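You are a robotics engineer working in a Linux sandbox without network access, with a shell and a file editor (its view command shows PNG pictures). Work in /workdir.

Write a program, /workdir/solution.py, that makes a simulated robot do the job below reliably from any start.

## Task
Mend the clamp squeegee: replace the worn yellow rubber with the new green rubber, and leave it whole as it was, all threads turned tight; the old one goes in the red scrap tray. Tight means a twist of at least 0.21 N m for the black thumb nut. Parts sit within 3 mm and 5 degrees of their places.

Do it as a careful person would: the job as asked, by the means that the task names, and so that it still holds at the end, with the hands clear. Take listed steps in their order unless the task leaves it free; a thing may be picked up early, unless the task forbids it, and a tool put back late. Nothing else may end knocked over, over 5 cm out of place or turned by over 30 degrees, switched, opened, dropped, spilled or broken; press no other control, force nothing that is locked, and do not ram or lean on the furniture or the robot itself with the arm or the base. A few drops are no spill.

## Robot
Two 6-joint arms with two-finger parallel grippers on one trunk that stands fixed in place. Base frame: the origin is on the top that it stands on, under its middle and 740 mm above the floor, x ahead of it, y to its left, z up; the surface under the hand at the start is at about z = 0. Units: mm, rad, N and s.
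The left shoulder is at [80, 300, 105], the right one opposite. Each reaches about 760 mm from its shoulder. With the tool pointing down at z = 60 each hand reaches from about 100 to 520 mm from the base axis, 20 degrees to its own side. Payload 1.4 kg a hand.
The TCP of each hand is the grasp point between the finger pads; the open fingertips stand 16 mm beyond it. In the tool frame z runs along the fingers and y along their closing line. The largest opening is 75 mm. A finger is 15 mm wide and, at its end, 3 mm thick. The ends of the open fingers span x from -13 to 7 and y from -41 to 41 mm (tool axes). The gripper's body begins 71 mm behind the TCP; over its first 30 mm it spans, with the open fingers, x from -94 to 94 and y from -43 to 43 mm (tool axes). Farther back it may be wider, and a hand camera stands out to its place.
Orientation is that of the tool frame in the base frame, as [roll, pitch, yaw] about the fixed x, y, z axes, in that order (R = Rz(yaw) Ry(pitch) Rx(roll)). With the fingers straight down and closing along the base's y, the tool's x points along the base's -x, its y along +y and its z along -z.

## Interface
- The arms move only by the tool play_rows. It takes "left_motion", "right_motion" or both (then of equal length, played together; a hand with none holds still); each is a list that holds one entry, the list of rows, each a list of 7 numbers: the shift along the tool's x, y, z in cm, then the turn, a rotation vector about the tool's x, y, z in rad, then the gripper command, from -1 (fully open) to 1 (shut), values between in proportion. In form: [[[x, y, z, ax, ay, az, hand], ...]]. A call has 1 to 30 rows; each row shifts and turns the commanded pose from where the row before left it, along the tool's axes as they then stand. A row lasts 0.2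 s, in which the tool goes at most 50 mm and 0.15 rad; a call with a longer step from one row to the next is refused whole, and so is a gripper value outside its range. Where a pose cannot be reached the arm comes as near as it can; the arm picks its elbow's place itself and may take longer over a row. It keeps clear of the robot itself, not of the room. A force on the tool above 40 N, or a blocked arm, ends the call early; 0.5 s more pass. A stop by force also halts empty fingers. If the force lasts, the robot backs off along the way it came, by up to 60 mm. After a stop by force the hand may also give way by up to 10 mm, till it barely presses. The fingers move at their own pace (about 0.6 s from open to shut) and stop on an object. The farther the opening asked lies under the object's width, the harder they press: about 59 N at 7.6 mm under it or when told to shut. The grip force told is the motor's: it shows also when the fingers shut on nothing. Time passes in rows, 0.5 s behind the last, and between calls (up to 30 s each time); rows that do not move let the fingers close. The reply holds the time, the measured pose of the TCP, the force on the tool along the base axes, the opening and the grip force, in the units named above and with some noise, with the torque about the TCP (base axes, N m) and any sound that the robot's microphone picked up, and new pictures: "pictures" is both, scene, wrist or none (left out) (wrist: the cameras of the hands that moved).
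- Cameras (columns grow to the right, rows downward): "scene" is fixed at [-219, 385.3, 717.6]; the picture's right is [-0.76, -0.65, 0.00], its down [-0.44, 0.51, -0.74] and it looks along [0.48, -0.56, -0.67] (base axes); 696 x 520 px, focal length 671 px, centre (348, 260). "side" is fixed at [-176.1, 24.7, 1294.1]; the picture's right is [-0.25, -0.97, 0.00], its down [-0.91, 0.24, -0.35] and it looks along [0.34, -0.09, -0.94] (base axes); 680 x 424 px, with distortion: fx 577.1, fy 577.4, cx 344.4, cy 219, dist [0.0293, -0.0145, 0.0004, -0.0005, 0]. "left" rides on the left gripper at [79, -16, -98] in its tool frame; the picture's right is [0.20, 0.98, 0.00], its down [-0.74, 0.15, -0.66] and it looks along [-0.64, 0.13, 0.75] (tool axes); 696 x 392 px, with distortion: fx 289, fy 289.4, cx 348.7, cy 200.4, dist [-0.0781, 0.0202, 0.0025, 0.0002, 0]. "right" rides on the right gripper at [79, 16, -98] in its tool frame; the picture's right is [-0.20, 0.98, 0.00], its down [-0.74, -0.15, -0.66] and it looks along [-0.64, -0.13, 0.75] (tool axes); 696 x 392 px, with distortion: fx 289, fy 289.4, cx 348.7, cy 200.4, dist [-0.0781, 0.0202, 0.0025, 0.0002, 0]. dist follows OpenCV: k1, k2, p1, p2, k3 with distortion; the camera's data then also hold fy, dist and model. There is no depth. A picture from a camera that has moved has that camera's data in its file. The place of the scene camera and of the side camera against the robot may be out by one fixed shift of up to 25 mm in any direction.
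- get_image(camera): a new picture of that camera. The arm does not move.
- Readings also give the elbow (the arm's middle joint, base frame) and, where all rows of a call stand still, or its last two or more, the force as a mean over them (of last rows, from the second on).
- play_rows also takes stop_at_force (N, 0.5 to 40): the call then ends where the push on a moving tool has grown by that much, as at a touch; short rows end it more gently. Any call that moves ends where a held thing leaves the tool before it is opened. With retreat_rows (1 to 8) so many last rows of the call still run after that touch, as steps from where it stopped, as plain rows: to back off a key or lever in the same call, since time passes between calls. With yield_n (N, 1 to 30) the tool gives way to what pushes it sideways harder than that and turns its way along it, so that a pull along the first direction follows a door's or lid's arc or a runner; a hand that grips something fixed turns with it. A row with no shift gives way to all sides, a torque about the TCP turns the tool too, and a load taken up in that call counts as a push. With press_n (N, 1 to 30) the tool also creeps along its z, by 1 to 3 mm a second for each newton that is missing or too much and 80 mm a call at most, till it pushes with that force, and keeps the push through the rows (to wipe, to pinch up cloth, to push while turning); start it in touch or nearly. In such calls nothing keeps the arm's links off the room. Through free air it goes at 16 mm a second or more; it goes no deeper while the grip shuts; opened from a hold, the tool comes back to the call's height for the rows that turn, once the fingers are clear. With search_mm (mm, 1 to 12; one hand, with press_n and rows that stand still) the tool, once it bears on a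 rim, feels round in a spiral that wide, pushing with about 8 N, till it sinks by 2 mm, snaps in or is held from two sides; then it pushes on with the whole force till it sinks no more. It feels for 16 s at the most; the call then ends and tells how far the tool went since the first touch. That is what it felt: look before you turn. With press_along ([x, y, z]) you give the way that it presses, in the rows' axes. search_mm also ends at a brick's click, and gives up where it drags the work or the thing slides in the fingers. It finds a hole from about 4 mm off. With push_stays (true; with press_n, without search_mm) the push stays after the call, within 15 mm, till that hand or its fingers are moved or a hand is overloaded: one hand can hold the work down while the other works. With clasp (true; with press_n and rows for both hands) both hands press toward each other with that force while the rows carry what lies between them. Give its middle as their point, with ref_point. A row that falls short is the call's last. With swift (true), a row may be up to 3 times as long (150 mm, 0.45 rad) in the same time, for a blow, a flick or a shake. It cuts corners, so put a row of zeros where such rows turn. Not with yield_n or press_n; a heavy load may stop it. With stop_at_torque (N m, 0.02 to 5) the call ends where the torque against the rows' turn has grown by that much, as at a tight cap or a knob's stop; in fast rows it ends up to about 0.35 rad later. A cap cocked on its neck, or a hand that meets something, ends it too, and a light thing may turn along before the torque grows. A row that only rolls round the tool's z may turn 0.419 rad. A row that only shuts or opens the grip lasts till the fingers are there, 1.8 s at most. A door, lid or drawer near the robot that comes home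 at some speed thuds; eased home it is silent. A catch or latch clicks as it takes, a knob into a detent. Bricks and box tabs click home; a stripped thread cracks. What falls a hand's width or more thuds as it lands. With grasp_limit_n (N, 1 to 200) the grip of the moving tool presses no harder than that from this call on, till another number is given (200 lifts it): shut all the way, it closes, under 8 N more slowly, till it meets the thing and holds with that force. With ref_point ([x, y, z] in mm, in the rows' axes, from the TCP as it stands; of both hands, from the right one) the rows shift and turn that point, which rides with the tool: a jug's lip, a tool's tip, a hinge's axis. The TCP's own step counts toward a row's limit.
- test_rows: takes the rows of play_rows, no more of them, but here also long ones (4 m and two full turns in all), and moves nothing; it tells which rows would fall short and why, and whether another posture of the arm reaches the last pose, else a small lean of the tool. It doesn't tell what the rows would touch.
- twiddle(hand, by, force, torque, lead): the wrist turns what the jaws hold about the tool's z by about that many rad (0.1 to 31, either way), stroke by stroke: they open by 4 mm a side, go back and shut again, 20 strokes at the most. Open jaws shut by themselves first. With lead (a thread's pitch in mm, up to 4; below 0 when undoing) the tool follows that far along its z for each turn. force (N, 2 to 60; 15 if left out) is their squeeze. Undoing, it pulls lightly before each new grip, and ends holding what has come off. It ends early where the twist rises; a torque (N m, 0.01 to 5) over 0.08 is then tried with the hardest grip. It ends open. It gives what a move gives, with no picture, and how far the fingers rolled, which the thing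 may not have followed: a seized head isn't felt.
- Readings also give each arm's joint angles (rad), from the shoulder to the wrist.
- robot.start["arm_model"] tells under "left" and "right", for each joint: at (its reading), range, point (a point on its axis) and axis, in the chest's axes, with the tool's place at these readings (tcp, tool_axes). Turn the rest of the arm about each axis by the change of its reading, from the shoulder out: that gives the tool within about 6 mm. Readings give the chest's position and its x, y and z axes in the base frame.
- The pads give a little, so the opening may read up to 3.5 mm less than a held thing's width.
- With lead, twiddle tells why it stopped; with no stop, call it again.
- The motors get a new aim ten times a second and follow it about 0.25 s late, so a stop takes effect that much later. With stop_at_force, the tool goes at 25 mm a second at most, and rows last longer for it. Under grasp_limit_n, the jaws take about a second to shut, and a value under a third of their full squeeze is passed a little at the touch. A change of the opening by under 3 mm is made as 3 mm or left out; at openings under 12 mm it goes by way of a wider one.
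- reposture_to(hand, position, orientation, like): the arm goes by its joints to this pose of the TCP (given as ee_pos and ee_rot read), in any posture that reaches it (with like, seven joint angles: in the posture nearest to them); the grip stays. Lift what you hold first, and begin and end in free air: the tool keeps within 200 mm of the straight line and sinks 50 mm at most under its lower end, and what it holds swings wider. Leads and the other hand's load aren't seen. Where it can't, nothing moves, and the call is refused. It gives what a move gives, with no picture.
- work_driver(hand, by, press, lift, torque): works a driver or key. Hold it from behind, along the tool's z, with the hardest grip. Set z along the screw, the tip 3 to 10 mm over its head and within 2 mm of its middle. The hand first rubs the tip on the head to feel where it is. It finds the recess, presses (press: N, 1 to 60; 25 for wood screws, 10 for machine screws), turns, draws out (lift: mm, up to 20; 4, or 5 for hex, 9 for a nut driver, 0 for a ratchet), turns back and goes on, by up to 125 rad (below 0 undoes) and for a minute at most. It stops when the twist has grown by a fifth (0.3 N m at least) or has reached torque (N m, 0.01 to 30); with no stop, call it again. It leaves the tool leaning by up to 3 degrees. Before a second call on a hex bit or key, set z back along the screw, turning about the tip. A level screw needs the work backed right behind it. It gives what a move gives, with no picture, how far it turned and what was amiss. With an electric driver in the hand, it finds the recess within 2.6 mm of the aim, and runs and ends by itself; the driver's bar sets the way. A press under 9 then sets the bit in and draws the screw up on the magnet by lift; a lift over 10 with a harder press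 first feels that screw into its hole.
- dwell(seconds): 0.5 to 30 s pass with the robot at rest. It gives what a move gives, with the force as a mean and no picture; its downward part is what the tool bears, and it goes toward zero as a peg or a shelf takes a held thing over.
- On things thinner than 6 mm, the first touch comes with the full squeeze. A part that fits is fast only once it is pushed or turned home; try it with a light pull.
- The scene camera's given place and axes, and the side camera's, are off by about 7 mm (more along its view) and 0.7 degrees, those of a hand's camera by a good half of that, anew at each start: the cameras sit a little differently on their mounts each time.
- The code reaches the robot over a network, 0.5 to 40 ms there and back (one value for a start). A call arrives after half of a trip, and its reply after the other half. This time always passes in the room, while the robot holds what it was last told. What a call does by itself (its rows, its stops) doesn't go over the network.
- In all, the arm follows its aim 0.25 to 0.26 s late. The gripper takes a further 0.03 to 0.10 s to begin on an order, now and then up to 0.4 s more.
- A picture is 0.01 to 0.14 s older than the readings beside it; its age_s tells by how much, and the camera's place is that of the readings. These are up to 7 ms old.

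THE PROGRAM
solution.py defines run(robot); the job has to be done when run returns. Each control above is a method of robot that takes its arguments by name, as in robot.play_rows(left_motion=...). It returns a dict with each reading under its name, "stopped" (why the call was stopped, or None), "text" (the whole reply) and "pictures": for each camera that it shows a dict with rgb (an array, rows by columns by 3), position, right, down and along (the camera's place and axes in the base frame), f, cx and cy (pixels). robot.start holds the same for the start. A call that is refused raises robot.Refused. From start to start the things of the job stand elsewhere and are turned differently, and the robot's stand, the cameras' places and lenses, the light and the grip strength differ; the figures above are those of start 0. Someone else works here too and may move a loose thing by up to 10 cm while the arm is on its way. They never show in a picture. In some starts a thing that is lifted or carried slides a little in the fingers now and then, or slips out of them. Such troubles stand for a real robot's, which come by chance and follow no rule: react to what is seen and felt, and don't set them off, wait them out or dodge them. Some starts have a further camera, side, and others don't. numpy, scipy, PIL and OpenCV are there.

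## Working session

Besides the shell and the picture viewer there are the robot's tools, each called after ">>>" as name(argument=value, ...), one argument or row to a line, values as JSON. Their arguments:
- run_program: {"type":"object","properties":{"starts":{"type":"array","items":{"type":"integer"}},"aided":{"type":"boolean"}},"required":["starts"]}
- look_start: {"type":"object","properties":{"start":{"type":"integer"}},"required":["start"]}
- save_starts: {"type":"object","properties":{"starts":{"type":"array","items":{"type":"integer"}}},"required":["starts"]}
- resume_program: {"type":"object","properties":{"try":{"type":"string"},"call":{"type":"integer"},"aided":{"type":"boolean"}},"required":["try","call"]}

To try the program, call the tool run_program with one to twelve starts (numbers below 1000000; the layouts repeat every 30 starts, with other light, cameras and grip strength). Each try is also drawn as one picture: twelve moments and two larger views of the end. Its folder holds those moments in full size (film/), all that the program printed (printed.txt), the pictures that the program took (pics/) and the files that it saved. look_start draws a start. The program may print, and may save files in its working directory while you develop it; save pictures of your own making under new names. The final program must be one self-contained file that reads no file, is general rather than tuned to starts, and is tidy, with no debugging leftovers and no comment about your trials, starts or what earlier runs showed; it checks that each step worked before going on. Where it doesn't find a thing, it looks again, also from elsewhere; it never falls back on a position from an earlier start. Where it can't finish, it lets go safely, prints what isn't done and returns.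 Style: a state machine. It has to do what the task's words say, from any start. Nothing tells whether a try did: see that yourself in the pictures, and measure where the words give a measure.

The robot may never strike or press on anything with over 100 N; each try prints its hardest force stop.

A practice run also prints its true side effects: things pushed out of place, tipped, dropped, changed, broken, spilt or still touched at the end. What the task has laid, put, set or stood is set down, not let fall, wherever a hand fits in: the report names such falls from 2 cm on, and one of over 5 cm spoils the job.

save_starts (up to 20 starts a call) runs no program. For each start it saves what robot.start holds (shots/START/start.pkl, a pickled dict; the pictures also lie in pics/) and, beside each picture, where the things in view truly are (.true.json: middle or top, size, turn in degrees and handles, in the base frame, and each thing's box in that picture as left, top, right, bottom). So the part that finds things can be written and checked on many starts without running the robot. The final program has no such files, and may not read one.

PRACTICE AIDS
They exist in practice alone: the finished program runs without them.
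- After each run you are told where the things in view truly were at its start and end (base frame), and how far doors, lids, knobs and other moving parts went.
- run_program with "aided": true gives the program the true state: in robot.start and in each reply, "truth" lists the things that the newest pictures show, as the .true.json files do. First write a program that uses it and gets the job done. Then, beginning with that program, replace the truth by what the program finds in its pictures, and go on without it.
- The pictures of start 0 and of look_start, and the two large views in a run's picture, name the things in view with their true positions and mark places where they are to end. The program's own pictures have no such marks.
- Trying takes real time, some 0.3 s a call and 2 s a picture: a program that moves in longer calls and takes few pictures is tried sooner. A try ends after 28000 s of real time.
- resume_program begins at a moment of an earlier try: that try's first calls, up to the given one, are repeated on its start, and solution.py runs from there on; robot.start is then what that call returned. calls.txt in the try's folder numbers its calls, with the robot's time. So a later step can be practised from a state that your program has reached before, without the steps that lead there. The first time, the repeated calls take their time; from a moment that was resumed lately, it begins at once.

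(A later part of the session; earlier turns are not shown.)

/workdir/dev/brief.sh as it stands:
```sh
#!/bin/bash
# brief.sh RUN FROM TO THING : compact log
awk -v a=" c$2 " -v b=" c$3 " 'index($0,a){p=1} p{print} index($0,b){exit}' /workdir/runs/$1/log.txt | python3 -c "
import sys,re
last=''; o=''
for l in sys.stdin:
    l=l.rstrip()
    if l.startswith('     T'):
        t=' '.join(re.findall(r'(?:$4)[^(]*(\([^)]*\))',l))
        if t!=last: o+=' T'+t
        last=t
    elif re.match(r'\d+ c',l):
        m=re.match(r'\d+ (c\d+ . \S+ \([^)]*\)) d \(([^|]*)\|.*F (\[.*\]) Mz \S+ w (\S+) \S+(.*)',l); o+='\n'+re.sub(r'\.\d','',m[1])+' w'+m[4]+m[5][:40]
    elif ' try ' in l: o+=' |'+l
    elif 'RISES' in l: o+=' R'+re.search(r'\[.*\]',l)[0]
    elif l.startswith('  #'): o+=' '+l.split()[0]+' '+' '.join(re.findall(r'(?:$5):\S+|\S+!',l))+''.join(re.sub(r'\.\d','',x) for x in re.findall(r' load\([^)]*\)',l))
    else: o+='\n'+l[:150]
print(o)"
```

>>> run_program(
  starts=[60,61,62,63,64,65,66,67,68,69,70,71],
  aided=true,
)

```text
start 60: the program ran to its end; ended at 1242 s after 474 calls; force stops 0; side effects: none; picture: runs/024_start60/film.png
truly, at the start (base frame, mm): new green rubber middle [296.0, 210.0, 22.0], turned -2.0 degrees; clamp bar middle [306.0, -115.0, 32.0], turned -92.0 degrees; black thumb nut middle [308.0, -55.0, 46.0], turned -92.0 degrees; black thumb nut middle [304.0, -175.0, 46.0], turned -92.0 degrees; worn yellow rubber middle [296.0, -115.0, 21.0], turned -92.0 degrees; red scrap tray top [277.0, -384.0, 13.0], turned -2.0 degrees; red scrap tray middle [277.0, -384.0, 20.0], turned -2.0 degrees; squeegee handle middle [343.0, -116.0, 28.0], turned -92.0 degrees; squeegee board middle [286.0, -115.0, 9.0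], turned -92.0 degrees; squeegee leaflet middle [543.0, -64.0, 133.0], turned -91.0 degrees
truly, at the end (base frame, mm): new green rubber middle [296.0, -114.0, 21.0], turned -92.0 degrees; clamp bar middle [306.0, -115.0, 32.0], turned -92.0 degrees; black thumb nut middle [309.0, -54.0, 46.0], turned -43.0 degrees; black thumb nut middle [303.0, -174.0, 46.0], turned -5.0 degrees; worn yellow rubber middle [278.0, -386.0, 18.0], turned 178.0 degrees; red scrap tray top [277.0, -384.0, 13.0], turned -2.0 degrees; red scrap tray middle [277.0, -384.0, 20.0], turned -2.0 degrees; squeegee handle middle [343.0, -116.0, 28.0], turned -92.0 degrees; squeegee board middle [286.0, -115.0, 9.0], turned -92.0 degrees; squeegee leaflet middle [543.0, -64.0, 133.0], turned -91.0 degrees
c132 The DROP n1 14 21 (-54.0 28.2 55.2 | 0.7 -0.0 76.7) ['blac(-50 32 19 y50 t30)', 'blac(-71 -50 17 y33 t0)']
c132 Setback (take off the left nut): the right arm the held thing left the tool
c139 Setback (take off the left nut): the left nut is not where it was
c149 Setback (take off the left nut): the left nut is not where it was
c167 The DROP bar 15 21 (-16.4 -125.0 66.2 | -0.0 -1.1 21.8) ['clam(-13 -115 33 y-63 t11)']
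c167 Setback (lift off the clamp bar): the right arm the held thing left the tool
c193 The DROP old 16 29 (-18.0 -157.3 65.2 | -0.3 -0.2 37.8) ['worn(-14 -144 40 y-48 t3)']
c193 Setback (lay the worn rubber in the scrap tray): the right arm the held thing left the tool
c232 The DROP new 3 21 (-101.7 118.6 58.0 | 0.0 0.0 90.0) ['new (-106 132 14 y0 t0)']
c232 Setback (put the new rubber on the studs): the right arm the held thing left the tool
c259 The DROP bar 10 21 (-32.4 -101.3 74.2 | 0.1 -0.6 44.7) ['clam(-29 -107 31 y-53 t9)']
c259 Setback (put the clamp bar back): the right arm the held thing left the tool
c303 The DROP n1 2 11 (-61.2 20.6 52.0 | -0.3 -0.4 50.6) ['blac(-65 22 17 y-43 t0)', 'blac(-1 -61 51 y-78 t0)']
c303 Setback (start the left nut): the right arm the held thing left the tool
c399 The left nut is tight at 0.45 N m.
c465 The right nut is tight at 0.37 N m.
c474 The squeegee is mended.
c474 END DONE {'UNDO_LEFT_NUT': 3, 'REMOVE_BAR': 1, 'SCRAP_OLD': 1, 'FIT_NEW': 1, 'FIT_BAR': 1, 'START_LEFT_NUT': 1}

start 61: the program ran to its end; ended at 1266 s after 476 calls; force stops 0; side effects: none; picture: runs/024_start61/film.png
truly, at the start (base frame, mm): new green rubber middle [308.0, 170.0, 22.0], turned -5.0 degrees; clamp bar middle [299.0, -156.0, 32.0], turned -95.0 degrees; black thumb nut middle [305.0, -96.0, 46.0], turned -95.0 degrees; black thumb nut middle [294.0, -215.0, 46.0], turned -95.0 degrees; worn yellow rubber middle [289.0, -155.0, 21.0], turned -95.0 degrees; red scrap tray top [255.0, -423.0, 13.0], turned -5.0 degrees; squeegee handle middle [337.0, -159.0, 28.0], turned -95.0 degrees; squeegee leaflet middle [562.0, -199.0, 133.0], turned -97.0 degrees; red scrap tray middle [255.0, -423.0, 20.0], turned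 -5.0 degrees; squeegee board middle [279.0, -154.0, 9.0], turned -95.0 degrees
truly, at the end (base frame, mm): new green rubber middle [289.0, -154.0, 21.0], turned -96.0 degrees; clamp bar middle [300.0, -155.0, 32.0], turned -95.0 degrees; black thumb nut middle [305.0, -95.0, 46.0], turned 52.0 degrees; black thumb nut middle [293.0, -214.0, 46.0], turned 94.0 degrees; worn yellow rubber middle [255.0, -424.0, 18.0], turned 175.0 degrees; red scrap tray top [255.0, -423.0, 13.0], turned -5.0 degrees; squeegee handle middle [337.0, -158.0, 28.0], turned -96.0 degrees; squeegee leaflet middle [562.0, -199.0, 133.0], turned -97.0 degrees; red scrap tray middle [255.0, -423.0, 20.0], turned -5.0 degrees; squeegee board middle [279.0, -154.0, 9.0], turned -95.0 degrees
c68 The DROP n0 10 22 (-33.0 -56.2 62.5 | -0.2 -0.4 74.7) ['blac(-0 59 46 y0 t0)', 'blac(-29 -56 34 y81 t0)']
c68 Setback (take off the right nut): the right arm the held thing left the tool
c149 The DROP n1 8 21 (-24.5 38.6 67.8 | -1.4 -0.5 102.2) ['blac(-28 44 37 y83 t43)', 'blac(-70 -43 17 y124 t0)']
c149 Setback (take off the left nut): the right arm the held thing left the tool
c171 The DROP bar 8 21 (-9.7 -69.2 72.7 | 0.3 -0.7 53.9) ['clam(-36 -36 30 y-31 t174)']
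c171 Setback (lift off the clamp bar): the right arm the held thing left the tool
c196 The DROP old 10 28 (-14.2 -106.8 73.0 | -0.4 -0.1 56.1) ['worn(-11 -89 45 y-32 t12)']
c196 Setback (lay the worn rubber in the scrap tray): the right arm the held thing left the tool
c220 The DROP new 5 22 (-36.5 279.8 51.0 | -0.3 0.1 -21.8) ['new (-37 290 20 y72 t7)']
c220 Setback (put the new rubber on the studs): the left arm the held thing left the tool
c245 The DROP new 2 21 (-104.7 121.7 51.5 | 0.2 -0.3 89.7) ['new (-108 138 14 y0 t0)']
c245 Setback (put the new rubber on the studs): the right arm the held thing left the tool
c284 The DROP n0 1 10 (-75.6 -43.0 48.5 | 0.0 -0.2 35.2) ['blac(-70 16 17 y188 t0)', 'blac(-82 -34 17 y133 t0)']
c284 Setback (start the right nut): the right arm the held thing left the tool
c311 The DROP n1 4 10 (-39.6 30.5 66.5 | -0.3 -0.3 43.3) ['blac(-47 30 21 y185 t44)', 'blac(-1 -60 51 y30 t0)']
c311 Setback (start the left nut): the right arm the held thing left the tool
c406 The left nut is tight at 0.40 N m.
c467 The right nut is tight at 0.37 N m.
c476 The squeegee is mended.
c476 END DONE {'UNDO_RIGHT_NUT': 1, 'UNDO_LEFT_NUT': 1, 'REMOVE_BAR': 1, 'SCRAP_OLD': 1, 'FIT_NEW': 2, 'START_RIGHT_NUT': 1, 'START_LEFT_NUT': 1}

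start 62: the program ran to its end; ended at 1191 s after 475 calls; force stops 0; side effects: none; picture: runs/024_start62/film.png
truly, at the start (base frame, mm): new green rubber middle [310.0, 148.0, 22.0], turned -5.0 degrees; clamp bar middle [301.0, -178.0, 32.0], turned -95.0 degrees; black thumb nut middle [306.0, -118.0, 46.0], turned -95.0 degrees; black thumb nut middle [295.0, -238.0, 46.0], turned -95.0 degrees; worn yellow rubber middle [291.0, -177.0, 21.0], turned -95.0 degrees; red scrap tray top [256.0, -445.0, 13.0], turned -5.0 degrees; squeegee handle middle [338.0, -181.0, 28.0], turned -95.0 degrees; squeegee leaflet middle [558.0, -199.0, 133.0], turned -92.0 degrees; squeegee board middle [281.0, -176.0, 9.0], turned -95.0 degrees; red scrap tray middle [256.0, -445.0, 20.0], turned -5.0 degrees
truly, at the end (base frame, mm): new green rubber middle [291.0, -175.0, 21.0], turned -96.0 degrees; clamp bar middle [300.0, -176.0, 32.0], turned -96.0 degrees; black thumb nut middle [306.0, -117.0, 46.0], turned -108.0 degrees; black thumb nut middle [294.0, -236.0, 46.0], turned 26.0 degrees; worn yellow rubber middle [255.0, -446.0, 18.0], turned 174.0 degrees; red scrap tray top [256.0, -445.0, 13.0], turned -5.0 degrees; squeegee handle middle [338.0, -180.0, 28.0], turned -96.0 degrees; squeegee leaflet middle [558.0, -199.0, 133.0], turned -92.0 degrees; squeegee board middle [280.0, -176.0, 9.0], turned -95.0 degrees; red scrap tray middle [256.0, -445.0, 20.0], turned -5.0 degrees
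c68 The DROP n0 19 22 (-64.5 -49.0 48.2 | -0.5 -0.6 29.3) ['blac(-1 59 46 y0 t0)', 'blac(-59 -49 17 y33 t0)']
c68 Setback (take off the right nut): the right arm the held thing left the tool
c160 The DROP bar 12 21 (-13.8 -102.1 72.5 | -0.2 -0.8 35.7) ['clam(-12 -90 34 y-53 t10)']
c160 Setback (lift off the clamp bar): the right arm the held thing left the tool
c185 The DROP old 18 28 (-17.1 -184.2 63.2 | -0.4 0.0 29.2) ['worn(-16 -169 39 y-58 t4)']
c185 Setback (lay the worn rubber in the scrap tray): the right arm the held thing left the tool
c222 The DROP new 16 20 (-65.2 -11.1 51.9 | 0.1 0.3 90.0) ['new (-68 6 30 y1 t0)']
c222 Setback (put the new rubber on the studs): the right arm the held thing left the tool
c246 The DROP bar 7 21 (-31.1 -118.9 67.1 | 0.5 -0.1 31.2) ['clam(-27 -124 32 y-63 t10)']
c246 Setback (put the clamp bar back): the right arm the held thing left the tool
c272 The DROP n0 3 9 (-46.7 -53.3 63.9 | 0.1 0.7 29.4) ['blac(-71 16 17 y18 t0)', 'blac(-55 -49 17 y40 t0)']
c272 Setback (start the right nut): the right arm the held thing left the tool
c311 The DROP n1 4 10 (-40.1 32.3 65.2 | -0.1 0.3 45.6) ['blac(-48 31 20 y11 t41)', 'blac(-2 -61 51 y-31 t0)']
c311 Setback (start the left nut): the right arm the held thing left the tool
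c403 The left nut is tight at 0.36 N m.
c466 The right nut is tight at 0.45 N m.
c475 The squeegee is mended.
c475 END DONE {'UNDO_RIGHT_NUT': 1, 'REMOVE_BAR': 1, 'SCRAP_OLD': 1, 'FIT_NEW': 1, 'FIT_BAR': 1, 'START_RIGHT_NUT': 1, 'START_LEFT_NUT': 1}

start 63: the program ran to its end; ended at 1127 s after 453 calls; force stops 0; side effects: none; picture: runs/024_start63/film.png
truly, at the start (base frame, mm): new green rubber middle [291.0, 215.0, 22.0], turned 5.0 degrees; clamp bar middle [342.0, -107.0, 32.0], turned -85.0 degrees; black thumb nut middle [336.0, -47.0, 46.0], turned -85.0 degrees; black thumb nut middle [348.0, -166.0, 46.0], turned -85.0 degrees; worn yellow rubber middle [332.0, -108.0, 21.0], turned -85.0 degrees; red scrap tray top [348.0, -377.0, 13.0], turned 5.0 degrees; red scrap tray middle [348.0, -377.0, 20.0], turned 5.0 degrees; squeegee handle middle [380.0, -103.0, 28.0], turned -85.0 degrees; squeegee board middle [322.0, -109.0, 9.0], turned -85.0 degrees; squeegee leaflet middle [604.0, -110.0, 133.0], turned -85.0 degrees
truly, at the end (base frame, mm): new green rubber middle [333.0, -107.0, 21.0], turned -85.0 degrees; clamp bar middle [343.0, -106.0, 32.0], turned -85.0 degrees; black thumb nut middle [337.0, -46.0, 46.0], turned 9.0 degrees; black thumb nut middle [347.0, -166.0, 46.0], turned -1.0 degrees; worn yellow rubber middle [348.0, -378.0, 18.0], turned -175.0 degrees; red scrap tray top [348.0, -378.0, 13.0], turned 5.0 degrees; red scrap tray middle [348.0, -378.0, 20.0], turned 5.0 degrees; squeegee handle middle [379.0, -103.0, 28.0], turned -85.0 degrees; squeegee board middle [322.0, -109.0, 9.0], turned -85.0 degrees; squeegee leaflet middle [604.0, -110.0, 133.0], turned -85.0 degrees
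c167 The DROP old 10 28 (-15.6 -104.7 71.9 | -0.1 -0.5 56.2) ['worn(-13 -89 45 y-31 t11)']
c167 Setback (lay the worn rubber in the scrap tray): the right arm the held thing left the tool
c192 The DROP new 12 22 (-69.9 220.2 48.6 | -0.2 0.1 -51.8) ['new (-68 234 14 y44 t0)']
c192 Setback (put the new rubber on the studs): the left arm the held thing left the tool
c215 The DROP new 6 20 (-93.5 81.6 50.6 | 0.1 -0.4 90.0) ['new (-107 95 20 y-3 t15)']
c215 Setback (put the new rubber on the studs): the right arm the held thing left the tool
c240 Setback (put the clamp bar back): the right arm stopped in row 6 (right hand): the held thing left the tool; the commanded pose is now the measured one
c252 The DROP bar 10 19 (-36.2 -89.9 74.2 | -0.4 -0.1 53.4) ['clam(-34 -92 40 y-38 t15)']
c252 Setback (put the clamp bar back): the right arm the held thing left the tool
c280 The DROP n0 1 9 (-64.0 -49.8 53.8 | 0.1 -0.4 27.8) ['blac(-70 12 17 y20 t0)', 'blac(-68 -45 17 y26 t0)']
c280 Setback (start the right nut): the right arm the held thing left the tool
c381 The left nut is tight at 0.35 N m.
c444 The right nut is tight at 0.38 N m.
c453 The squeegee is mended.
c453 END DONE {'SCRAP_OLD': 1, 'FIT_NEW': 2, 'FIT_BAR': 2, 'START_RIGHT_NUT': 1}

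start 64: the program ran to its end; ended at 983 s after 411 calls; force stops 0; side effects: none; picture: runs/024_start64/film.png
truly, at the start (base frame, mm): new green rubber middle [326.0, 153.0, 22.0], turned 0.0 degrees; clamp bar middle [345.0, -173.0, 32.0], turned -90.0 degrees; black thumb nut middle [345.0, -113.0, 46.0], turned -90.0 degrees; black thumb nut middle [344.0, -233.0, 46.0], turned -90.0 degrees; worn yellow rubber middle [335.0, -173.0, 21.0], turned -90.0 degrees; red scrap tray top [324.0, -442.0, 13.0], turned 0.0 degrees; squeegee handle middle [382.0, -173.0, 28.0], turned -90.0 degrees; squeegee board middle [325.0, -172.0, 9.0], turned -90.0 degrees; red scrap tray middle [324.0, -442.0, 20.0], turned 0.0 degrees; squeegee leaflet middle [599.0, -234.0, 133.0], turned -88.0 degrees
truly, at the end (base frame, mm): new green rubber middle [336.0, -171.0, 21.0], turned -91.0 degrees; clamp bar middle [345.0, -171.0, 32.0], turned -91.0 degrees; black thumb nut middle [346.0, -112.0, 46.0], turned -3.0 degrees; black thumb nut middle [344.0, -232.0, 46.0], turned -12.0 degrees; worn yellow rubber middle [324.0, -444.0, 18.0], turned 180.0 degrees; red scrap tray top [324.0, -442.0, 13.0], turned 0.0 degrees; squeegee handle middle [382.0, -172.0, 28.0], turned -91.0 degrees; squeegee board middle [325.0, -172.0, 9.0], turned -90.0 degrees; red scrap tray middle [324.0, -442.0, 20.0], turned 0.0 degrees; squeegee leaflet middle [599.0, -234.0, 133.0], turned -88.0 degrees
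c149 The DROP bar 8 21 (-10.0 -67.8 74.0 | -0.1 -0.7 53.8) ['clam(-22 -47 40 y-32 t94)']
c149 Setback (lift off the clamp bar): the right arm the held thing left the tool
c159 Setback (lift off the clamp bar): the clamp bar cannot be lined up with
c221 The DROP bar 6 21 (-28.3 -124.9 66.3 | 0.2 -0.5 27.1) ['clam(-24 -133 32 y-70 t170)']
c221 Setback (put the clamp bar back): the right arm the held thing left the tool
c335 The left nut is tight at 0.35 N m.
c401 The right nut is tight at 0.39 N m.
c411 The squeegee is mended.
c411 END DONE {'REMOVE_BAR': 2, 'FIT_BAR': 1}

start 65: the program ran to its end; ended at 1310 s after 355 calls; force stops 1, the hardest at 42 N; side effects: none; picture: runs/024_start65/film.png
truly, at the start (base frame, mm): new green rubber middle [277.0, 157.0, 22.0], turned 3.0 degrees; clamp bar middle [312.0, -167.0, 32.0], turned -87.0 degrees; black thumb nut middle [310.0, -107.0, 46.0], turned -87.0 degrees; black thumb nut middle [315.0, -227.0, 46.0], turned -87.0 degrees; worn yellow rubber middle [302.0, -167.0, 21.0], turned -87.0 degrees; red scrap tray top [305.0, -437.0, 13.0], turned 3.0 degrees; squeegee handle middle [350.0, -165.0, 28.0], turned -87.0 degrees; red scrap tray middle [305.0, -437.0, 20.0], turned 3.0 degrees; squeegee board middle [292.0, -168.0, 9.0], turned -87.0 degrees; squeegee leaflet middle [554.0, -144.0, 133.0], turned -87.0 degrees
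truly, at the end (base frame, mm): new green rubber middle [304.0, -165.0, 22.0], turned -87.0 degrees; clamp bar middle [263.0, -188.0, 23.0], turned -88.0 degrees; black thumb nut middle [241.0, -155.0, 17.0], turned -73.0 degrees; black thumb nut middle [221.0, -221.0, 23.0], turned 4.0 degrees; worn yellow rubber middle [307.0, -437.0, 18.0], turned -177.0 degrees; red scrap tray top [306.0, -437.0, 13.0], turned 3.0 degrees; squeegee handle middle [352.0, -164.0, 28.0], turned -87.0 degrees; red scrap tray middle [306.0, -437.0, 20.0], turned 3.0 degrees; squeegee board middle [294.0, -167.0, 9.0], turned -87.0 degrees; squeegee leaflet middle [554.0, -144.0, 133.0], turned -87.0 degrees
c68 The DROP n0 4 20 (-14.9 -60.8 73.3 | -0.1 -0.0 90.1) ['blac(0 59 46 y0 t0)', 'blac(-54 -75 17 y-13 t180)']
c68 Setback (take off the right nut): the right arm the held thing left the tool
c78 Setback (take off the right nut): the right arm stopped in row 3 (right hand): the force on the tool passed its limit at 42 N (the readings are from after the stop); the commanded pose is now the measured one
c176 The DROP bar 16 21 (-19.2 -133.9 64.4 | 0.2 -0.4 17.6) ['clam(-15 -119 33 y-68 t10)']
c176 Setback (lift off the clamp bar): the right arm the held thing left the tool
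c199 The DROP old 19 29 (-17.0 -186.0 63.7 | 0.1 -0.2 28.6) ['worn(-13 -172 39 y-59 t4)']
c199 Setback (lay the worn rubber in the scrap tray): the right arm the held thing left the tool
c223 The DROP new 10 22 (-59.7 236.0 48.5 | -0.4 -0.1 -43.2) ['new (-57 250 14 y51 t0)']
c223 Setback (put the new rubber on the studs): the left arm the held thing left the tool
c238 The DROP new 1 30 (-55.1 234.5 48.4 | 0.4 0.1 138.6) ['new (-58 249 14 y50 t0)']
c238 Setback (put the new rubber on the studs): the right arm the held thing left the tool
c266 The DROP bar 4 9 (-21.6 -22.9 74.1 | 0.1 0.7 89.6) ['clam(-51 -19 23 y-1 t90)']
c266 Setback (put the clamp bar back): the right arm the held thing left the tool
c280 Setback (put the clamp bar back): the clamp bar cannot be lined up with
c290 Setback (put the clamp bar back): the clamp bar cannot be lined up with
c307 Setback (put the clamp bar back): the clamp bar cannot be lined up with
c313 Setback (put the clamp bar back): the clamp bar is not where it was
c318 Setback (put the clamp bar back): the clamp bar is not where it was
c328 Setback (put the clamp bar back): the clamp bar cannot be lined up with
c342 Setback (put the clamp bar back): the clamp bar cannot be lined up with
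c350 Setback (put the clamp bar back): the clamp bar is not where it was
c355 Not done: put the clamp bar back; start the right nut; start the left nut; tighten the left nut; tighten the right nut; check the mended squeegee
c355 END FAILED {'UNDO_RIGHT_NUT': 2, 'REMOVE_BAR': 1, 'SCRAP_OLD': 1, 'FIT_NEW': 2, 'FIT_BAR': 9}

start 66: the program ran to its end; ended at 918 s after 390 calls; force stops 0; side effects: none; picture: runs/024_start66/film.png
truly, at the start (base frame, mm): new green rubber middle [329.0, 148.0, 22.0], turned -7.0 degrees; clamp bar middle [311.0, -177.0, 32.0], turned -97.0 degrees; black thumb nut middle [318.0, -118.0, 46.0], turned -97.0 degrees; black thumb nut middle [304.0, -237.0, 46.0], turned -97.0 degrees; worn yellow rubber middle [301.0, -176.0, 21.0], turned -97.0 degrees; red scrap tray top [259.0, -443.0, 13.0], turned -7.0 degrees; squeegee handle middle [348.0, -182.0, 28.0], turned -97.0 degrees; squeegee leaflet middle [557.0, -212.0, 133.0], turned -93.0 degrees; squeegee board middle [291.0, -175.0, 9.0], turned -97.0 degrees; red scrap tray middle [259.0, -443.0, 20.0], turned -7.0 degrees
truly, at the end (base frame, mm): new green rubber middle [299.0, -177.0, 21.0], turned -97.0 degrees; clamp bar middle [309.0, -178.0, 32.0], turned -97.0 degrees; black thumb nut middle [317.0, -118.0, 46.0], turned 8.0 degrees; black thumb nut middle [303.0, -237.0, 46.0], turned -27.0 degrees; worn yellow rubber middle [259.0, -444.0, 18.0], turned 174.0 degrees; red scrap tray top [259.0, -443.0, 13.0], turned -7.0 degrees; squeegee handle middle [347.0, -182.0, 28.0], turned -97.0 degrees; squeegee leaflet middle [557.0, -212.0, 133.0], turned -93.0 degrees; squeegee board middle [291.0, -175.0, 9.0], turned -97.0 degrees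; red scrap tray middle [259.0, -443.0, 20.0], turned -7.0 degrees
c148 The DROP bar 12 21 (-11.7 -101.1 73.0 | -0.3 -0.9 35.8) ['clam(-12 -92 34 y-53 t11)']
c148 Setback (lift off the clamp bar): the right arm the held thing left the tool
c182 The DROP new 8 22 (-50.4 254.9 48.0 | -0.1 0.1 -34.7) ['new (-52 267 14 y60 t0)']
c182 Setback (put the new rubber on the studs): the left arm the held thing left the tool
c317 The left nut is tight at 0.37 N m.
c381 The right nut is tight at 0.35 N m.
c390 The squeegee is mended.
c390 END DONE {'REMOVE_BAR': 1, 'FIT_NEW': 1}

start 67: the program ran to its end; ended at 1013 s after 413 calls; force stops 0; side effects: none; picture: runs/024_start67/film.png
truly, at the start (base frame, mm): new green rubber middle [310.0, 125.0, 22.0], turned -6.0 degrees; clamp bar middle [296.0, -200.0, 32.0], turned -96.0 degrees; black thumb nut middle [302.0, -140.0, 46.0], turned -96.0 degrees; black thumb nut middle [289.0, -260.0, 46.0], turned -96.0 degrees; worn yellow rubber middle [286.0, -199.0, 21.0], turned -96.0 degrees; red scrap tray top [248.0, -467.0, 13.0], turned -6.0 degrees; squeegee handle middle [333.0, -204.0, 28.0], turned -96.0 degrees; squeegee leaflet middle [549.0, -228.0, 133.0], turned -94.0 degrees; squeegee board middle [276.0, -198.0, 9.0], turned -96.0 degrees; red scrap tray middle [248.0, -467.0, 20.0], turned -6.0 degrees
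truly, at the end (base frame, mm): new green rubber middle [286.0, -199.0, 21.0], turned -97.0 degrees; clamp bar middle [297.0, -199.0, 32.0], turned -96.0 degrees; black thumb nut middle [303.0, -139.0, 46.0], turned -6.0 degrees; black thumb nut middle [289.0, -259.0, 46.0], turned -28.0 degrees; worn yellow rubber middle [247.0, -467.0, 18.0], turned 174.0 degrees; red scrap tray top [247.0, -467.0, 13.0], turned -6.0 degrees; squeegee handle middle [333.0, -203.0, 28.0], turned -97.0 degrees; squeegee leaflet middle [549.0, -228.0, 133.0], turned -94.0 degrees; squeegee board middle [276.0, -198.0, 9.0], turned -96.0 degrees; red scrap tray middle [247.0, -467.0, 20.0], turned -6.0 degrees
c147 Setback (lay the worn rubber in the scrap tray): the worn rubber is not where it was
c158 The DROP old 10 30 (-11.3 -89.5 72.9 | 0.1 0.7 58.1) ['worn(-18 -86 45 y-28 t11)']
c158 Setback (lay the worn rubber in the scrap tray): the right arm the held thing left the tool
c182 The DROP new 2 22 (-24.2 308.2 49.4 | 0.1 0.1 -9.0) ['new (-23 317 22 y85 t0)']
c182 Setback (put the new rubber on the studs): the left arm the held thing left the tool
c205 The DROP new 16 21 (-67.7 -7.3 51.4 | -0.1 0.1 90.5) ['new (-64 9 30 y2 t0)']
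c205 Setback (put the new rubber on the studs): the right arm the held thing left the tool
c243 The DROP n0 1 9 (-63.6 -48.9 53.1 | -0.5 0.6 32.6) ['blac(-70 16 17 y39 t0)', 'blac(-69 -45 17 y20 t0)']
c243 Setback (start the right nut): the right arm the held thing left the tool
c343 The left nut is tight at 0.44 N m.
c403 The right nut is tight at 0.41 N m.
c413 The squeegee is mended.
c413 END DONE {'SCRAP_OLD': 2, 'FIT_NEW': 2, 'START_RIGHT_NUT': 1}

start 68: the program ran to its end; ended at 2021 s after 381 calls; force stops 0; side effects: squeegee handle was pushed out of place; picture: runs/024_start68/film.png
truly, at the start (base frame, mm): new green rubber middle [331.0, 189.0, 22.0], turned 2.0 degrees; clamp bar middle [363.0, -135.0, 32.0], turned -88.0 degrees; black thumb nut middle [361.0, -75.0, 46.0], turned -88.0 degrees; black thumb nut middle [365.0, -195.0, 46.0], turned -88.0 degrees; worn yellow rubber middle [353.0, -135.0, 21.0], turned -88.0 degrees; red scrap tray top [353.0, -405.0, 13.0], turned 2.0 degrees; red scrap tray middle [353.0, -405.0, 20.0], turned 2.0 degrees; squeegee handle middle [401.0, -133.0, 28.0], turned -88.0 degrees; squeegee board middle [343.0, -135.0, 9.0], turned -88.0 degrees; squeegee leaflet middle [608.0, -150.0, 133.0], turned -85.0 degrees
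truly, at the end (base frame, mm): new green rubber middle [323.0, -97.0, 48.0], turned -114.0 degrees; clamp bar middle [309.0, -163.0, 23.0], turned -89.0 degrees; black thumb nut middle [281.0, -124.0, 17.0], turned -82.0 degrees; black thumb nut middle [285.0, -176.0, 17.0], turned -93.0 degrees; worn yellow rubber middle [353.0, -407.0, 18.0], turned -178.0 degrees; red scrap tray top [354.0, -405.0, 13.0], turned 2.0 degrees; red scrap tray middle [354.0, -405.0, 20.0], turned 2.0 degrees; squeegee handle middle [366.0, -117.0, 45.0], turned -114.0 degrees; squeegee board middle [344.0, -136.0, 9.0], turned -88.0 degrees; squeegee leaflet middle [616.0, -149.0, 133.0], turned -86.0 degrees
c70 The DROP n0 3 20 (-10.2 -60.5 74.0 | -0.3 -0.1 97.8) ['blac(-1 60 46 y0 t0)', 'blac(-27 -21 40 y188 t90)']
c70 Setback (take off the right nut): the right arm the held thing left the tool
c164 The DROP bar 13 21 (-16.2 -108.6 75.0 | -0.0 -0.7 31.3) ['clam(-13 -96 33 y-53 t10)']
c164 Setback (lift off the clamp bar): the right arm the held thing left the tool
c187 The DROP old 2 28 (-9.2 -25.9 73.8 | -0.5 -0.4 83.0) ['worn(-16 -8 36 y-2 t55)']
c187 Setback (lay the worn rubber in the scrap tray): the right arm the held thing left the tool
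c214 The DROP new 5 22 (-37.1 281.6 49.5 | -0.2 0.1 -21.7) ['new (-38 291 20 y73 t7)']
c214 Setback (put the new rubber on the studs): the left arm the held thing left the tool
c237 The DROP new 15 21 (-68.3 3.9 52.0 | -0.5 -0.1 90.3) ['new (-71 18 30 y0 t0)']
c237 Setback (put the new rubber on the studs): the right arm the held thing left the tool
c263 The DROP bar 3 8 (-26.1 -26.7 75.6 | 0.6 -0.3 89.8) ['clam(-55 -26 23 y-1 t90)']
c263 Setback (put the clamp bar back): the right arm the held thing left the tool
c272 Setback (put the clamp bar back): the clamp bar is nowhere to be seen
c284 Setback (put the clamp bar back): the clamp bar cannot be lined up with
c298 Setback (put the clamp bar back): the clamp bar cannot be lined up with
c314 Setback (put the clamp bar back): the clamp bar is not where it was
c332 Setback (put the clamp bar back): the clamp bar is not where it was
c347 Setback (put the clamp bar back): the right nut is not where it was
c368 Setback (put the clamp bar back): the right nut is nowhere to be seen
c377 Setback (put the clamp bar back): the right nut is not where it was
c381 Not done: put the clamp bar back; start the right nut; start the left nut; tighten the left nut; tighten the right nut; check the mended squeegee
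c381 END FAILED {'UNDO_RIGHT_NUT': 1, 'REMOVE_BAR': 1, 'SCRAP_OLD': 1, 'FIT_NEW': 2, 'FIT_BAR': 9}

start 69: the program ran to its end; ended at 936 s after 402 calls; force stops 0; side effects: none; picture: runs/024_start69/film.png
truly, at the start (base frame, mm): new green rubber middle [291.0, 209.0, 22.0], turned 4.0 degrees; clamp bar middle [334.0, -114.0, 32.0], turned -86.0 degrees; black thumb nut middle [330.0, -54.0, 46.0], turned -86.0 degrees; black thumb nut middle [338.0, -174.0, 46.0], turned -86.0 degrees; worn yellow rubber middle [324.0, -115.0, 21.0], turned -86.0 degrees; red scrap tray top [333.0, -385.0, 13.0], turned 4.0 degrees; red scrap tray middle [333.0, -385.0, 20.0], turned 4.0 degrees; squeegee handle middle [371.0, -111.0, 28.0], turned -86.0 degrees; squeegee board middle [314.0, -116.0, 9.0], turned -86.0 degrees; squeegee leaflet middle [578.0, -2.0, 133.0], turned -90.0 degrees
truly, at the end (base frame, mm): new green rubber middle [325.0, -114.0, 21.0], turned -87.0 degrees; clamp bar middle [335.0, -113.0, 32.0], turned -86.0 degrees; black thumb nut middle [330.0, -53.0, 46.0], turned -3.0 degrees; black thumb nut middle [337.0, -173.0, 46.0], turned -6.0 degrees; worn yellow rubber middle [333.0, -386.0, 18.0], turned -176.0 degrees; red scrap tray top [333.0, -385.0, 13.0], turned 4.0 degrees; red scrap tray middle [333.0, -385.0, 20.0], turned 4.0 degrees; squeegee handle middle [371.0, -111.0, 28.0], turned -87.0 degrees; squeegee board middle [314.0, -116.0, 9.0], turned -86.0 degrees; squeegee leaflet middle [578.0, -2.0, 133.0], turned -90.0 degrees
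c145 The DROP bar 12 21 (-14.3 -102.0 73.3 | -0.3 -0.5 35.6) ['clam(-11 -92 34 y-54 t11)']
c145 Setback (lift off the clamp bar): the right arm the held thing left the tool
c179 The DROP new 5 22 (-36.3 281.4 49.5 | -0.3 -0.0 -21.9) ['new (-37 292 20 y73 t7)']
c179 Setback (put the new rubber on the studs): the left arm the held thing left the tool
c216 The DROP bar 5 8 (-13.1 -15.3 76.3 | -0.1 -0.6 90.1) ['clam(-25 -15 31 y0 t9)']
c216 Setback (put the clamp bar back): the right arm the held thing left the tool
c328 The left nut is tight at 0.44 N m.
c393 The right nut is tight at 0.43 N m.
c402 The squeegee is mended.
c402 END DONE {'REMOVE_BAR': 1, 'FIT_NEW': 1, 'FIT_BAR': 1}

start 70: the program ran to its end; ended at 1272 s after 475 calls; force stops 0; side effects: none; picture: runs/024_start70/film.png
truly, at the start (base frame, mm): new green rubber middle [260.0, 222.0, 22.0], turned 5.0 degrees; clamp bar middle [305.0, -100.0, 32.0], turned -85.0 degrees; black thumb nut middle [301.0, -40.0, 46.0], turned -85.0 degrees; black thumb nut middle [310.0, -160.0, 46.0], turned -85.0 degrees; worn yellow rubber middle [295.0, -101.0, 21.0], turned -85.0 degrees; red scrap tray top [307.0, -371.0, 13.0], turned 5.0 degrees; red scrap tray middle [307.0, -371.0, 20.0], turned 5.0 degrees; squeegee handle middle [343.0, -97.0, 28.0], turned -85.0 degrees; squeegee board middle [285.0, -102.0, 9.0], turned -85.0 degrees; squeegee leaflet middle [556.0, -84.0, 133.0], turned -88.0 degrees
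truly, at the end (base frame, mm): new green rubber middle [296.0, -101.0, 21.0], turned -86.0 degrees; clamp bar middle [306.0, -100.0, 32.0], turned -86.0 degrees; black thumb nut middle [301.0, -39.0, 46.0], turned 125.0 degrees; black thumb nut middle [309.0, -159.0, 46.0], turned -19.0 degrees; worn yellow rubber middle [306.0, -373.0, 18.0], turned -176.0 degrees; red scrap tray top [307.0, -371.0, 13.0], turned 5.0 degrees; red scrap tray middle [307.0, -371.0, 20.0], turned 5.0 degrees; squeegee handle middle [342.0, -97.0, 28.0], turned -86.0 degrees; squeegee board middle [285.0, -102.0, 9.0], turned -85.0 degrees; squeegee leaflet middle [556.0, -84.0, 133.0], turned -88.0 degrees
c150 The DROP bar 15 21 (-18.2 -125.0 66.3 | 0.5 -0.9 22.6) ['clam(-13 -117 33 y-65 t11)']
c150 Setback (lift off the clamp bar): the right arm the held thing left the tool
c173 The DROP old 18 29 (-18.5 -177.9 63.9 | -0.3 0.0 31.6) ['worn(-15 -165 39 y-56 t4)']
c173 Setback (lay the worn rubber in the scrap tray): the right arm the held thing left the tool
c197 The DROP new 3 23 (-27.4 300.3 48.9 | -0.1 0.2 -12.5) ['new (-26 309 22 y81 t0)']
c197 Setback (put the new rubber on the studs): the left arm the held thing left the tool
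c235 The DROP bar 2 8 (-30.8 -30.6 65.6 | 0.4 -0.3 90.2) ['clam(-44 -29 24 y0 t52)']
c235 Setback (put the clamp bar back): the right arm the held thing left the tool
c250 Setback (put the clamp bar back): the clamp bar cannot be lined up with
c259 Setback (put the clamp bar back): the clamp bar cannot be lined up with
c265 Setback (put the clamp bar back): the clamp bar is not where it was
c275 Setback (put the clamp bar back): the clamp bar cannot be lined up with
c315 The DROP n1 10 12 (-10.5 50.6 75.1 | 0.7 -0.4 43.5) ['blac(-100 42 17 y171 t0)', 'blac(-1 -61 51 y-87 t0)']
c315 Setback (start the left nut): the right arm the held thing left the tool
c405 The left nut is tight at 0.41 N m.
c466 The right nut is tight at 0.39 N m.
c475 The squeegee is mended.
c475 END DONE {'REMOVE_BAR': 1, 'SCRAP_OLD': 1, 'FIT_NEW': 1, 'FIT_BAR': 5, 'START_LEFT_NUT': 1}

start 71: the program ran to its end; ended at 1252 s after 485 calls; force stops 1, the hardest at 40 N; side effects: none; picture: runs/024_start71/film.png
truly, at the start (base frame, mm): new green rubber middle [311.0, 245.0, 22.0], turned 6.0 degrees; clamp bar middle [366.0, -76.0, 32.0], turned -84.0 degrees; black thumb nut middle [359.0, -16.0, 46.0], turned -84.0 degrees; black thumb nut middle [372.0, -136.0, 46.0], turned -84.0 degrees; worn yellow rubber middle [356.0, -77.0, 21.0], turned -84.0 degrees; red scrap tray top [374.0, -347.0, 13.0], turned 6.0 degrees; red scrap tray middle [374.0, -347.0, 20.0], turned 6.0 degrees; squeegee handle middle [403.0, -72.0, 28.0], turned -84.0 degrees; squeegee board middle [346.0, -78.0, 9.0], turned -84.0 degrees; squeegee leaflet middle [616.0, -77.0, 133.0], turned -87.0 degrees
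truly, at the end (base frame, mm): new green rubber middle [357.0, -77.0, 21.0], turned -85.0 degrees; clamp bar middle [366.0, -74.0, 32.0], turned -85.0 degrees; black thumb nut middle [360.0, -15.0, 46.0], turned 8.0 degrees; black thumb nut middle [371.0, -135.0, 46.0], turned 68.0 degrees; worn yellow rubber middle [374.0, -348.0, 18.0], turned -174.0 degrees; red scrap tray top [374.0, -347.0, 13.0], turned 6.0 degrees; red scrap tray middle [374.0, -347.0, 20.0], turned 6.0 degrees; squeegee handle middle [403.0, -71.0, 28.0], turned -85.0 degrees; squeegee board middle [346.0, -78.0, 9.0], turned -84.0 degrees; squeegee leaflet middle [616.0, -77.0, 133.0], turned -87.0 degrees
c68 The DROP n0 16 20 (-59.0 -51.1 52.6 | -0.5 -0.2 45.1) ['blac(-1 59 46 y0 t0)', 'blac(-54 -53 17 y38 t0)']
c68 Setback (take off the right nut): the right arm the held thing left the tool
c164 The DROP bar 10 21 (-11.3 -85.8 74.1 | -0.2 -0.6 44.4) ['clam(-11 -74 47 y-42 t19)']
c164 Setback (lift off the clamp bar): the right arm the held thing left the tool
c187 The DROP old 18 28 (-19.9 -184.3 65.4 | -0.3 -0.1 29.3) ['worn(-15 -168 39 y-58 t4)']
c187 Setback (lay the worn rubber in the scrap tray): the right arm the held thing left the tool
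c213 The DROP new 11 22 (-63.2 227.8 48.6 | 0.4 0.1 -47.5) ['new (-62 245 14 y47 t0)']
c213 Setback (put the new rubber on the studs): the left arm the held thing left the tool
c237 The DROP new 4 21 (-99.9 103.7 51.5 | -0.1 -0.1 90.5) ['new (-108 117 14 y-3 t0)']
c237 Setback (put the new rubber on the studs): the right arm the held thing left the tool
c268 The DROP bar 5 8 (-12.2 -15.6 76.4 | -0.6 -0.7 90.4) ['clam(-25 -14 31 y0 t11)']
c268 Setback (put the clamp bar back): the right arm the held thing left the tool
c277 Setback (put the clamp bar back): the right arm stopped in row 1 (right hand): the force on the tool passed its limit at 40 N (the readings are from after the stop); the commanded pose is now the measured one
c280 Setback (put the clamp bar back): the clamp bar is not where it was
c316 The DROP n0 2 9 (-54.2 -50.9 56.3 | 0.0 -0.2 34.2) ['blac(-66 11 17 y6 t0)', 'blac(-61 -45 17 y74 t0)']
c316 Setback (start the right nut): the right arm the held thing left the tool
c409 The left nut is tight at 0.88 N m.
c476 The right nut is tight at 0.43 N m.
c485 The squeegee is mended.
c485 END DONE {'UNDO_RIGHT_NUT': 1, 'REMOVE_BAR': 1, 'SCRAP_OLD': 1, 'FIT_NEW': 2, 'FIT_BAR': 3, 'START_RIGHT_NUT': 1}
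```

```bash
cd /workdir/dev; ./brief.sh 024_start65 266 320 clam 'bar' | cut -c1-330
```

```text
c266 r thread_strip/carry (-21 -22 74 | 0 0 89) w3.0
The DROP bar 4 9 (-21.6 -22.9 74.1 | 0.1 0.7 89.6) ['clam(-51 -19 23 y-1 t90)']
Setback (put the clamp bar back): the right arm the held thing left the tool
===== RECOVER call 266
c267 r empty_hand/open_and_rise (-21 -22 74 | 0 0 89) w39.9
c268 r empty_hand/open_and_rise (-19 -21 79 | -0 0 89) w39.9
===== FIT_BAR call 268
c269 r find/travel (-22 -16 124 | 0 0 23) w74.9 #119 H:0.23! bar:0.00! n0:0.00! T(-51 -19 23 y-1 t90) |  try lead bar:0.65 [0.65] m1.24 (31.4 5.3 27.3 | -0.5 87.1 -0.1)
c270 r find/travel (-19 5 124 | 0 0 63) w74.9 #120 bar:0.00! |  try lead bar:0.63 [0.76 0.5 ] m1.18 (40.7 0.8 7.4 | 0.5 -26.6 0.3)
c271 r find/travel (-20 5 124 | 0 -0 -16) w74.9 #121 bar:0.05! n0:0.00! |  try lead bar:0.72 [0.7  0.75 0.7 ] m1.99 (36.3 -0.6 8.9 | -0.6 92.9 -0.5)
c272 r find/travel (-43 1 125 | -0 -0 28) w74.9 #122 bar:0.18! n0:0.00! |  try lead bar:0.83 [0.9  0.7  0.88] m2.59 (38.2 -1.2 5.9 | -0.5 91.9 -0.4) |  #123 try bar:0.83 [0.9  0.7  0.88] m2.59 (38.2 -1.2 5.9 | -0.5 91.9 -0.4)
c273 r find/travel (-75 -60 126 | 0 -0 18) w74.9 #124 bar:0.70 n0:0.07! |  try lead n0:0.85 [0.85] m2.84 (-94.8 -59.0 22.8 | -0.0 90.0 90.4)
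c274 r find/travel (-95 -59 125 | -0 -0 60) w74.9 #125 bar:0.70 n0:0.10! |  try lead n0:0.79 [0.85 0.73] m2.62 (-94.9 -59.0 22.8 | 0.0 90.0 92.0) |  #126 try n0:0.79 [0.85 0.73] m2.62 (-94.9 -59.0 22.8 | 0.0 90.0 92.0)
c275 r pick/travel (46 -5 78 | 0 0 90) w27.4 #127 H:0.11! bar:0.70
c276 r pick/align (40 -7 53 | -3 0 90) w27.4 #128 bar:0.70
c277 r pick/align (40 -7 52 | -3 0 89) w27.0 #129 bar:0.70
c278 r pick/align (40 -7 52 | -3 0 90) w27.0 #130 bar:0.70
c279 r pick/align (41 -7 53 | -3 0 89) w27.0 #131 bar:0.70
c280 r pick/align (41 -7 53 | -3 0 89) w27.0 #132 bar:0.70
Setback (put the clamp bar back): the clamp bar cannot be lined up with
===== RECOVER call 280
c281 r empty_hand/open_and_rise (35 -7 53 | -1 0 89) w42.6
c282 r empty_hand/open_and_rise (36 -5 56 | -0 0 89) w42.9
===== FIT_BAR call 282
c283 r find/travel (-18 -1 122 | 0 0 21) w74.9 #133 bar:0.28! |  try lead bar:0.70 [0.7] m1.68 (38.9 -1.0 6.8 | 0.3 89.5 0.4)
c284 r find/travel (-22 -2 122 | 0 0 62) w74.9 #134 bar:0.79
c285 r pick/travel (43 -7 77 | 1 -1 -90) w27.4 #135 bar:0.24! |  #136 try bar:0.70 [0.7] m2.28 (48.7 -7.8 6.0 | -1.5 88.2 -0.7)
c286 r pick/align (49 -10 53 | 1 0 -89) w27.0 #137 H:0.22! bar:0.70
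c287 r pick/align (49 -9 53 | 1 0 -89) w27.0 #138 H:0.25! bar:0.70
c288 r pick/align (49 -9 53 | 1 0 -89) w27.0 #139 H:0.23! bar:0.70
c289 r pick/align (50 -9 53 | 2 0 -89) w27.0 #140 H:0.29! bar:0.70
c290 r pick/align (50 -9 54 | 1 0 -89) w26.6 #141 bar:0.70
Setback (put the clamp bar back): the clamp bar cannot be lined up with
===== RECOVER call 290
c291 r empty_hand/open_and_rise (44 -8 54 | 0 0 -89) w42.2
c292 r empty_hand/open_and_rise (50 -12 56 | 0 -1 -90) w42.6
===== FIT_BAR call 292
c293 r find/travel (-16 1 121 | -0 -0 24) w74.9 #142 
c294 r find/travel (-21 -9 120 | -0 0 19) w74.9 #143  |  try lead bar:0.65 [0.65] m1.32 (6.1 -23.3 47.6 | 2.4 66.9 2.4)
c295 r find/travel (-20 -23 122 | -0 0 60) w74.9 #144  |  try lead bar:0.68 [0.56 0.8 ] m1.28 (41.8 -19.0 22.2 | -3.0 62.7 -2.4)
c296 r find/travel (-19 -23 123 | -0 0 -20) w74.9 #145  |  try lead bar:0.67 [0.75 0.62 0.65] m1.12 (45.3 4.4 18.0 | -10.3 57.9 -9.6)
c297 r find/travel (-46 0 123 | 0 0 28) w74.9 #146  |  try lead bar:0.63 [0.83 0.64 0.41] m1.07 (36.3 -1.7 16.6 | -10.1 70.2 -10.0)
c298 r find/travel (-18 -1 123 | 0 0 62) w74.9 #147  |  try lead bar:0.62 [0.46 0.62 0.77] m0.92 (42.7 -4.7 17.2 | -6.6 71.9 -5.3)
c299 r find/travel (-17 -1 124 | 0 -0 -18) w74.9 #148  |  try lead bar:0.73 [0.68 0.78] m0.93 (43.6 -0.7 15.1 | -8.7 68.5 -6.6) |  #149 try bar:0.73 [0.68 0.78] m0.93 (43.6 -0.7 15.1 | -8.7 68.5 -6.6)
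c300 r pick/travel (35 -2 79 | -21 7 89) w27.4 #150 bar:0.70
c301 r pick/align (37 -1 49 | -21 7 88) w27.4 #151 bar:0.59 |  #152 try bar:0.70 [0.7] m1.44 (38.0 -2.6 14.1 | -9.4 68.1 -7.9)
c302 r pick/align (30 -3 50 | -21 7 88) w27.4 #153 bar:0.67
c303 r pick/align (43 -3 47 | -24 7 88) w27.4 #154 bar:0.70
c304 r pick/align (45 -3 47 | -24 7 88) w27.4 #155 bar:0.70
c305 r pick/align (46 -3 47 | -25 7 87) w27.4 #156 bar:0.70
c306 r pick/align (47 -3 47 | -25 8 88) w27.4 #157 bar:0.70
c307 r pick/align (47 -3 47 | -25 8 88) w27.4 #158 bar:0.70
Setback (put the clamp bar back): the clamp bar cannot be lined up with
===== RECOVER call 307
c308 r empty_hand/open_and_rise (44 -3 45 | -24 7 88) w43.3
c309 r empty_hand/open_and_rise (37 -7 50 | -19 7 87) w43.3
===== FIT_BAR call 309
c310 r find/travel (-21 -3 121 | 0 1 21) w74.9 #159 bar:0.50 |  try lead bar:0.80 [0.8] m1.72 (42.4 5.0 17.4 | -10.3 70.6 -9.5)
c311 r find/travel (-21 4 123 | 0 0 62) w74.9 #160 bar:0.45 |  try lead bar:0.70 [0.7 0.7] m1.37 (39.1 -0.3 11.8 | -9.1 71.4 -9.1)
c312 r find/travel (-19 4 123 | -0 0 -17) w74.9 #161 bar:0.56 |  try lead bar:0.77 [0.7 0.9 0.7] m1.95 (42.2 -0.9 5.2 | -1.5 76.3 -1.5) |  #162 try bar:0.77 [0.7 0.9 0.7] m1.95 (42.2 -0.9 5.2 | -1.5 76.3 -1.5)
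c313 r pick/travel (38 -6 79 | -13 0 89) w18.2 #163 bar:0.33
Setback (put the clamp bar back): the clamp bar is not where it was
===== RECOVER call 313
c314 r empty_hand/open_and_rise (38 -7 78 | -12 1 89) w40.3
c315 r empty_hand/open_and_rise (38 -6 79 | -12 1 89) w40.3
===== FIT_BAR call 315
c316 r find/travel (-19 -0 126 | 0 -0 21) w74.9 #164 bar:0.70 |  try lead bar:0.70 [0.7] m1.55 (42.5 -0.9 4.6 | -0.4 77.8 -0.5)
c317 r find/travel (-21 -0 124 | 0 0 62) w74.9 #165 bar:0.80
c318 r pick/travel (39 -6 81 | 14 -0 -90) w18.2 #166 bar:0.19!
Setback (put the clamp bar back): the clamp bar is not where it was
===== RECOVER call 318
c319 r empty_hand/open_and_rise (40 -6 80 | 14 -0 -90) w40.3
c320 r empty_hand/open_and_rise (40 -6 79 | 13 -0 -90) w40.3
```

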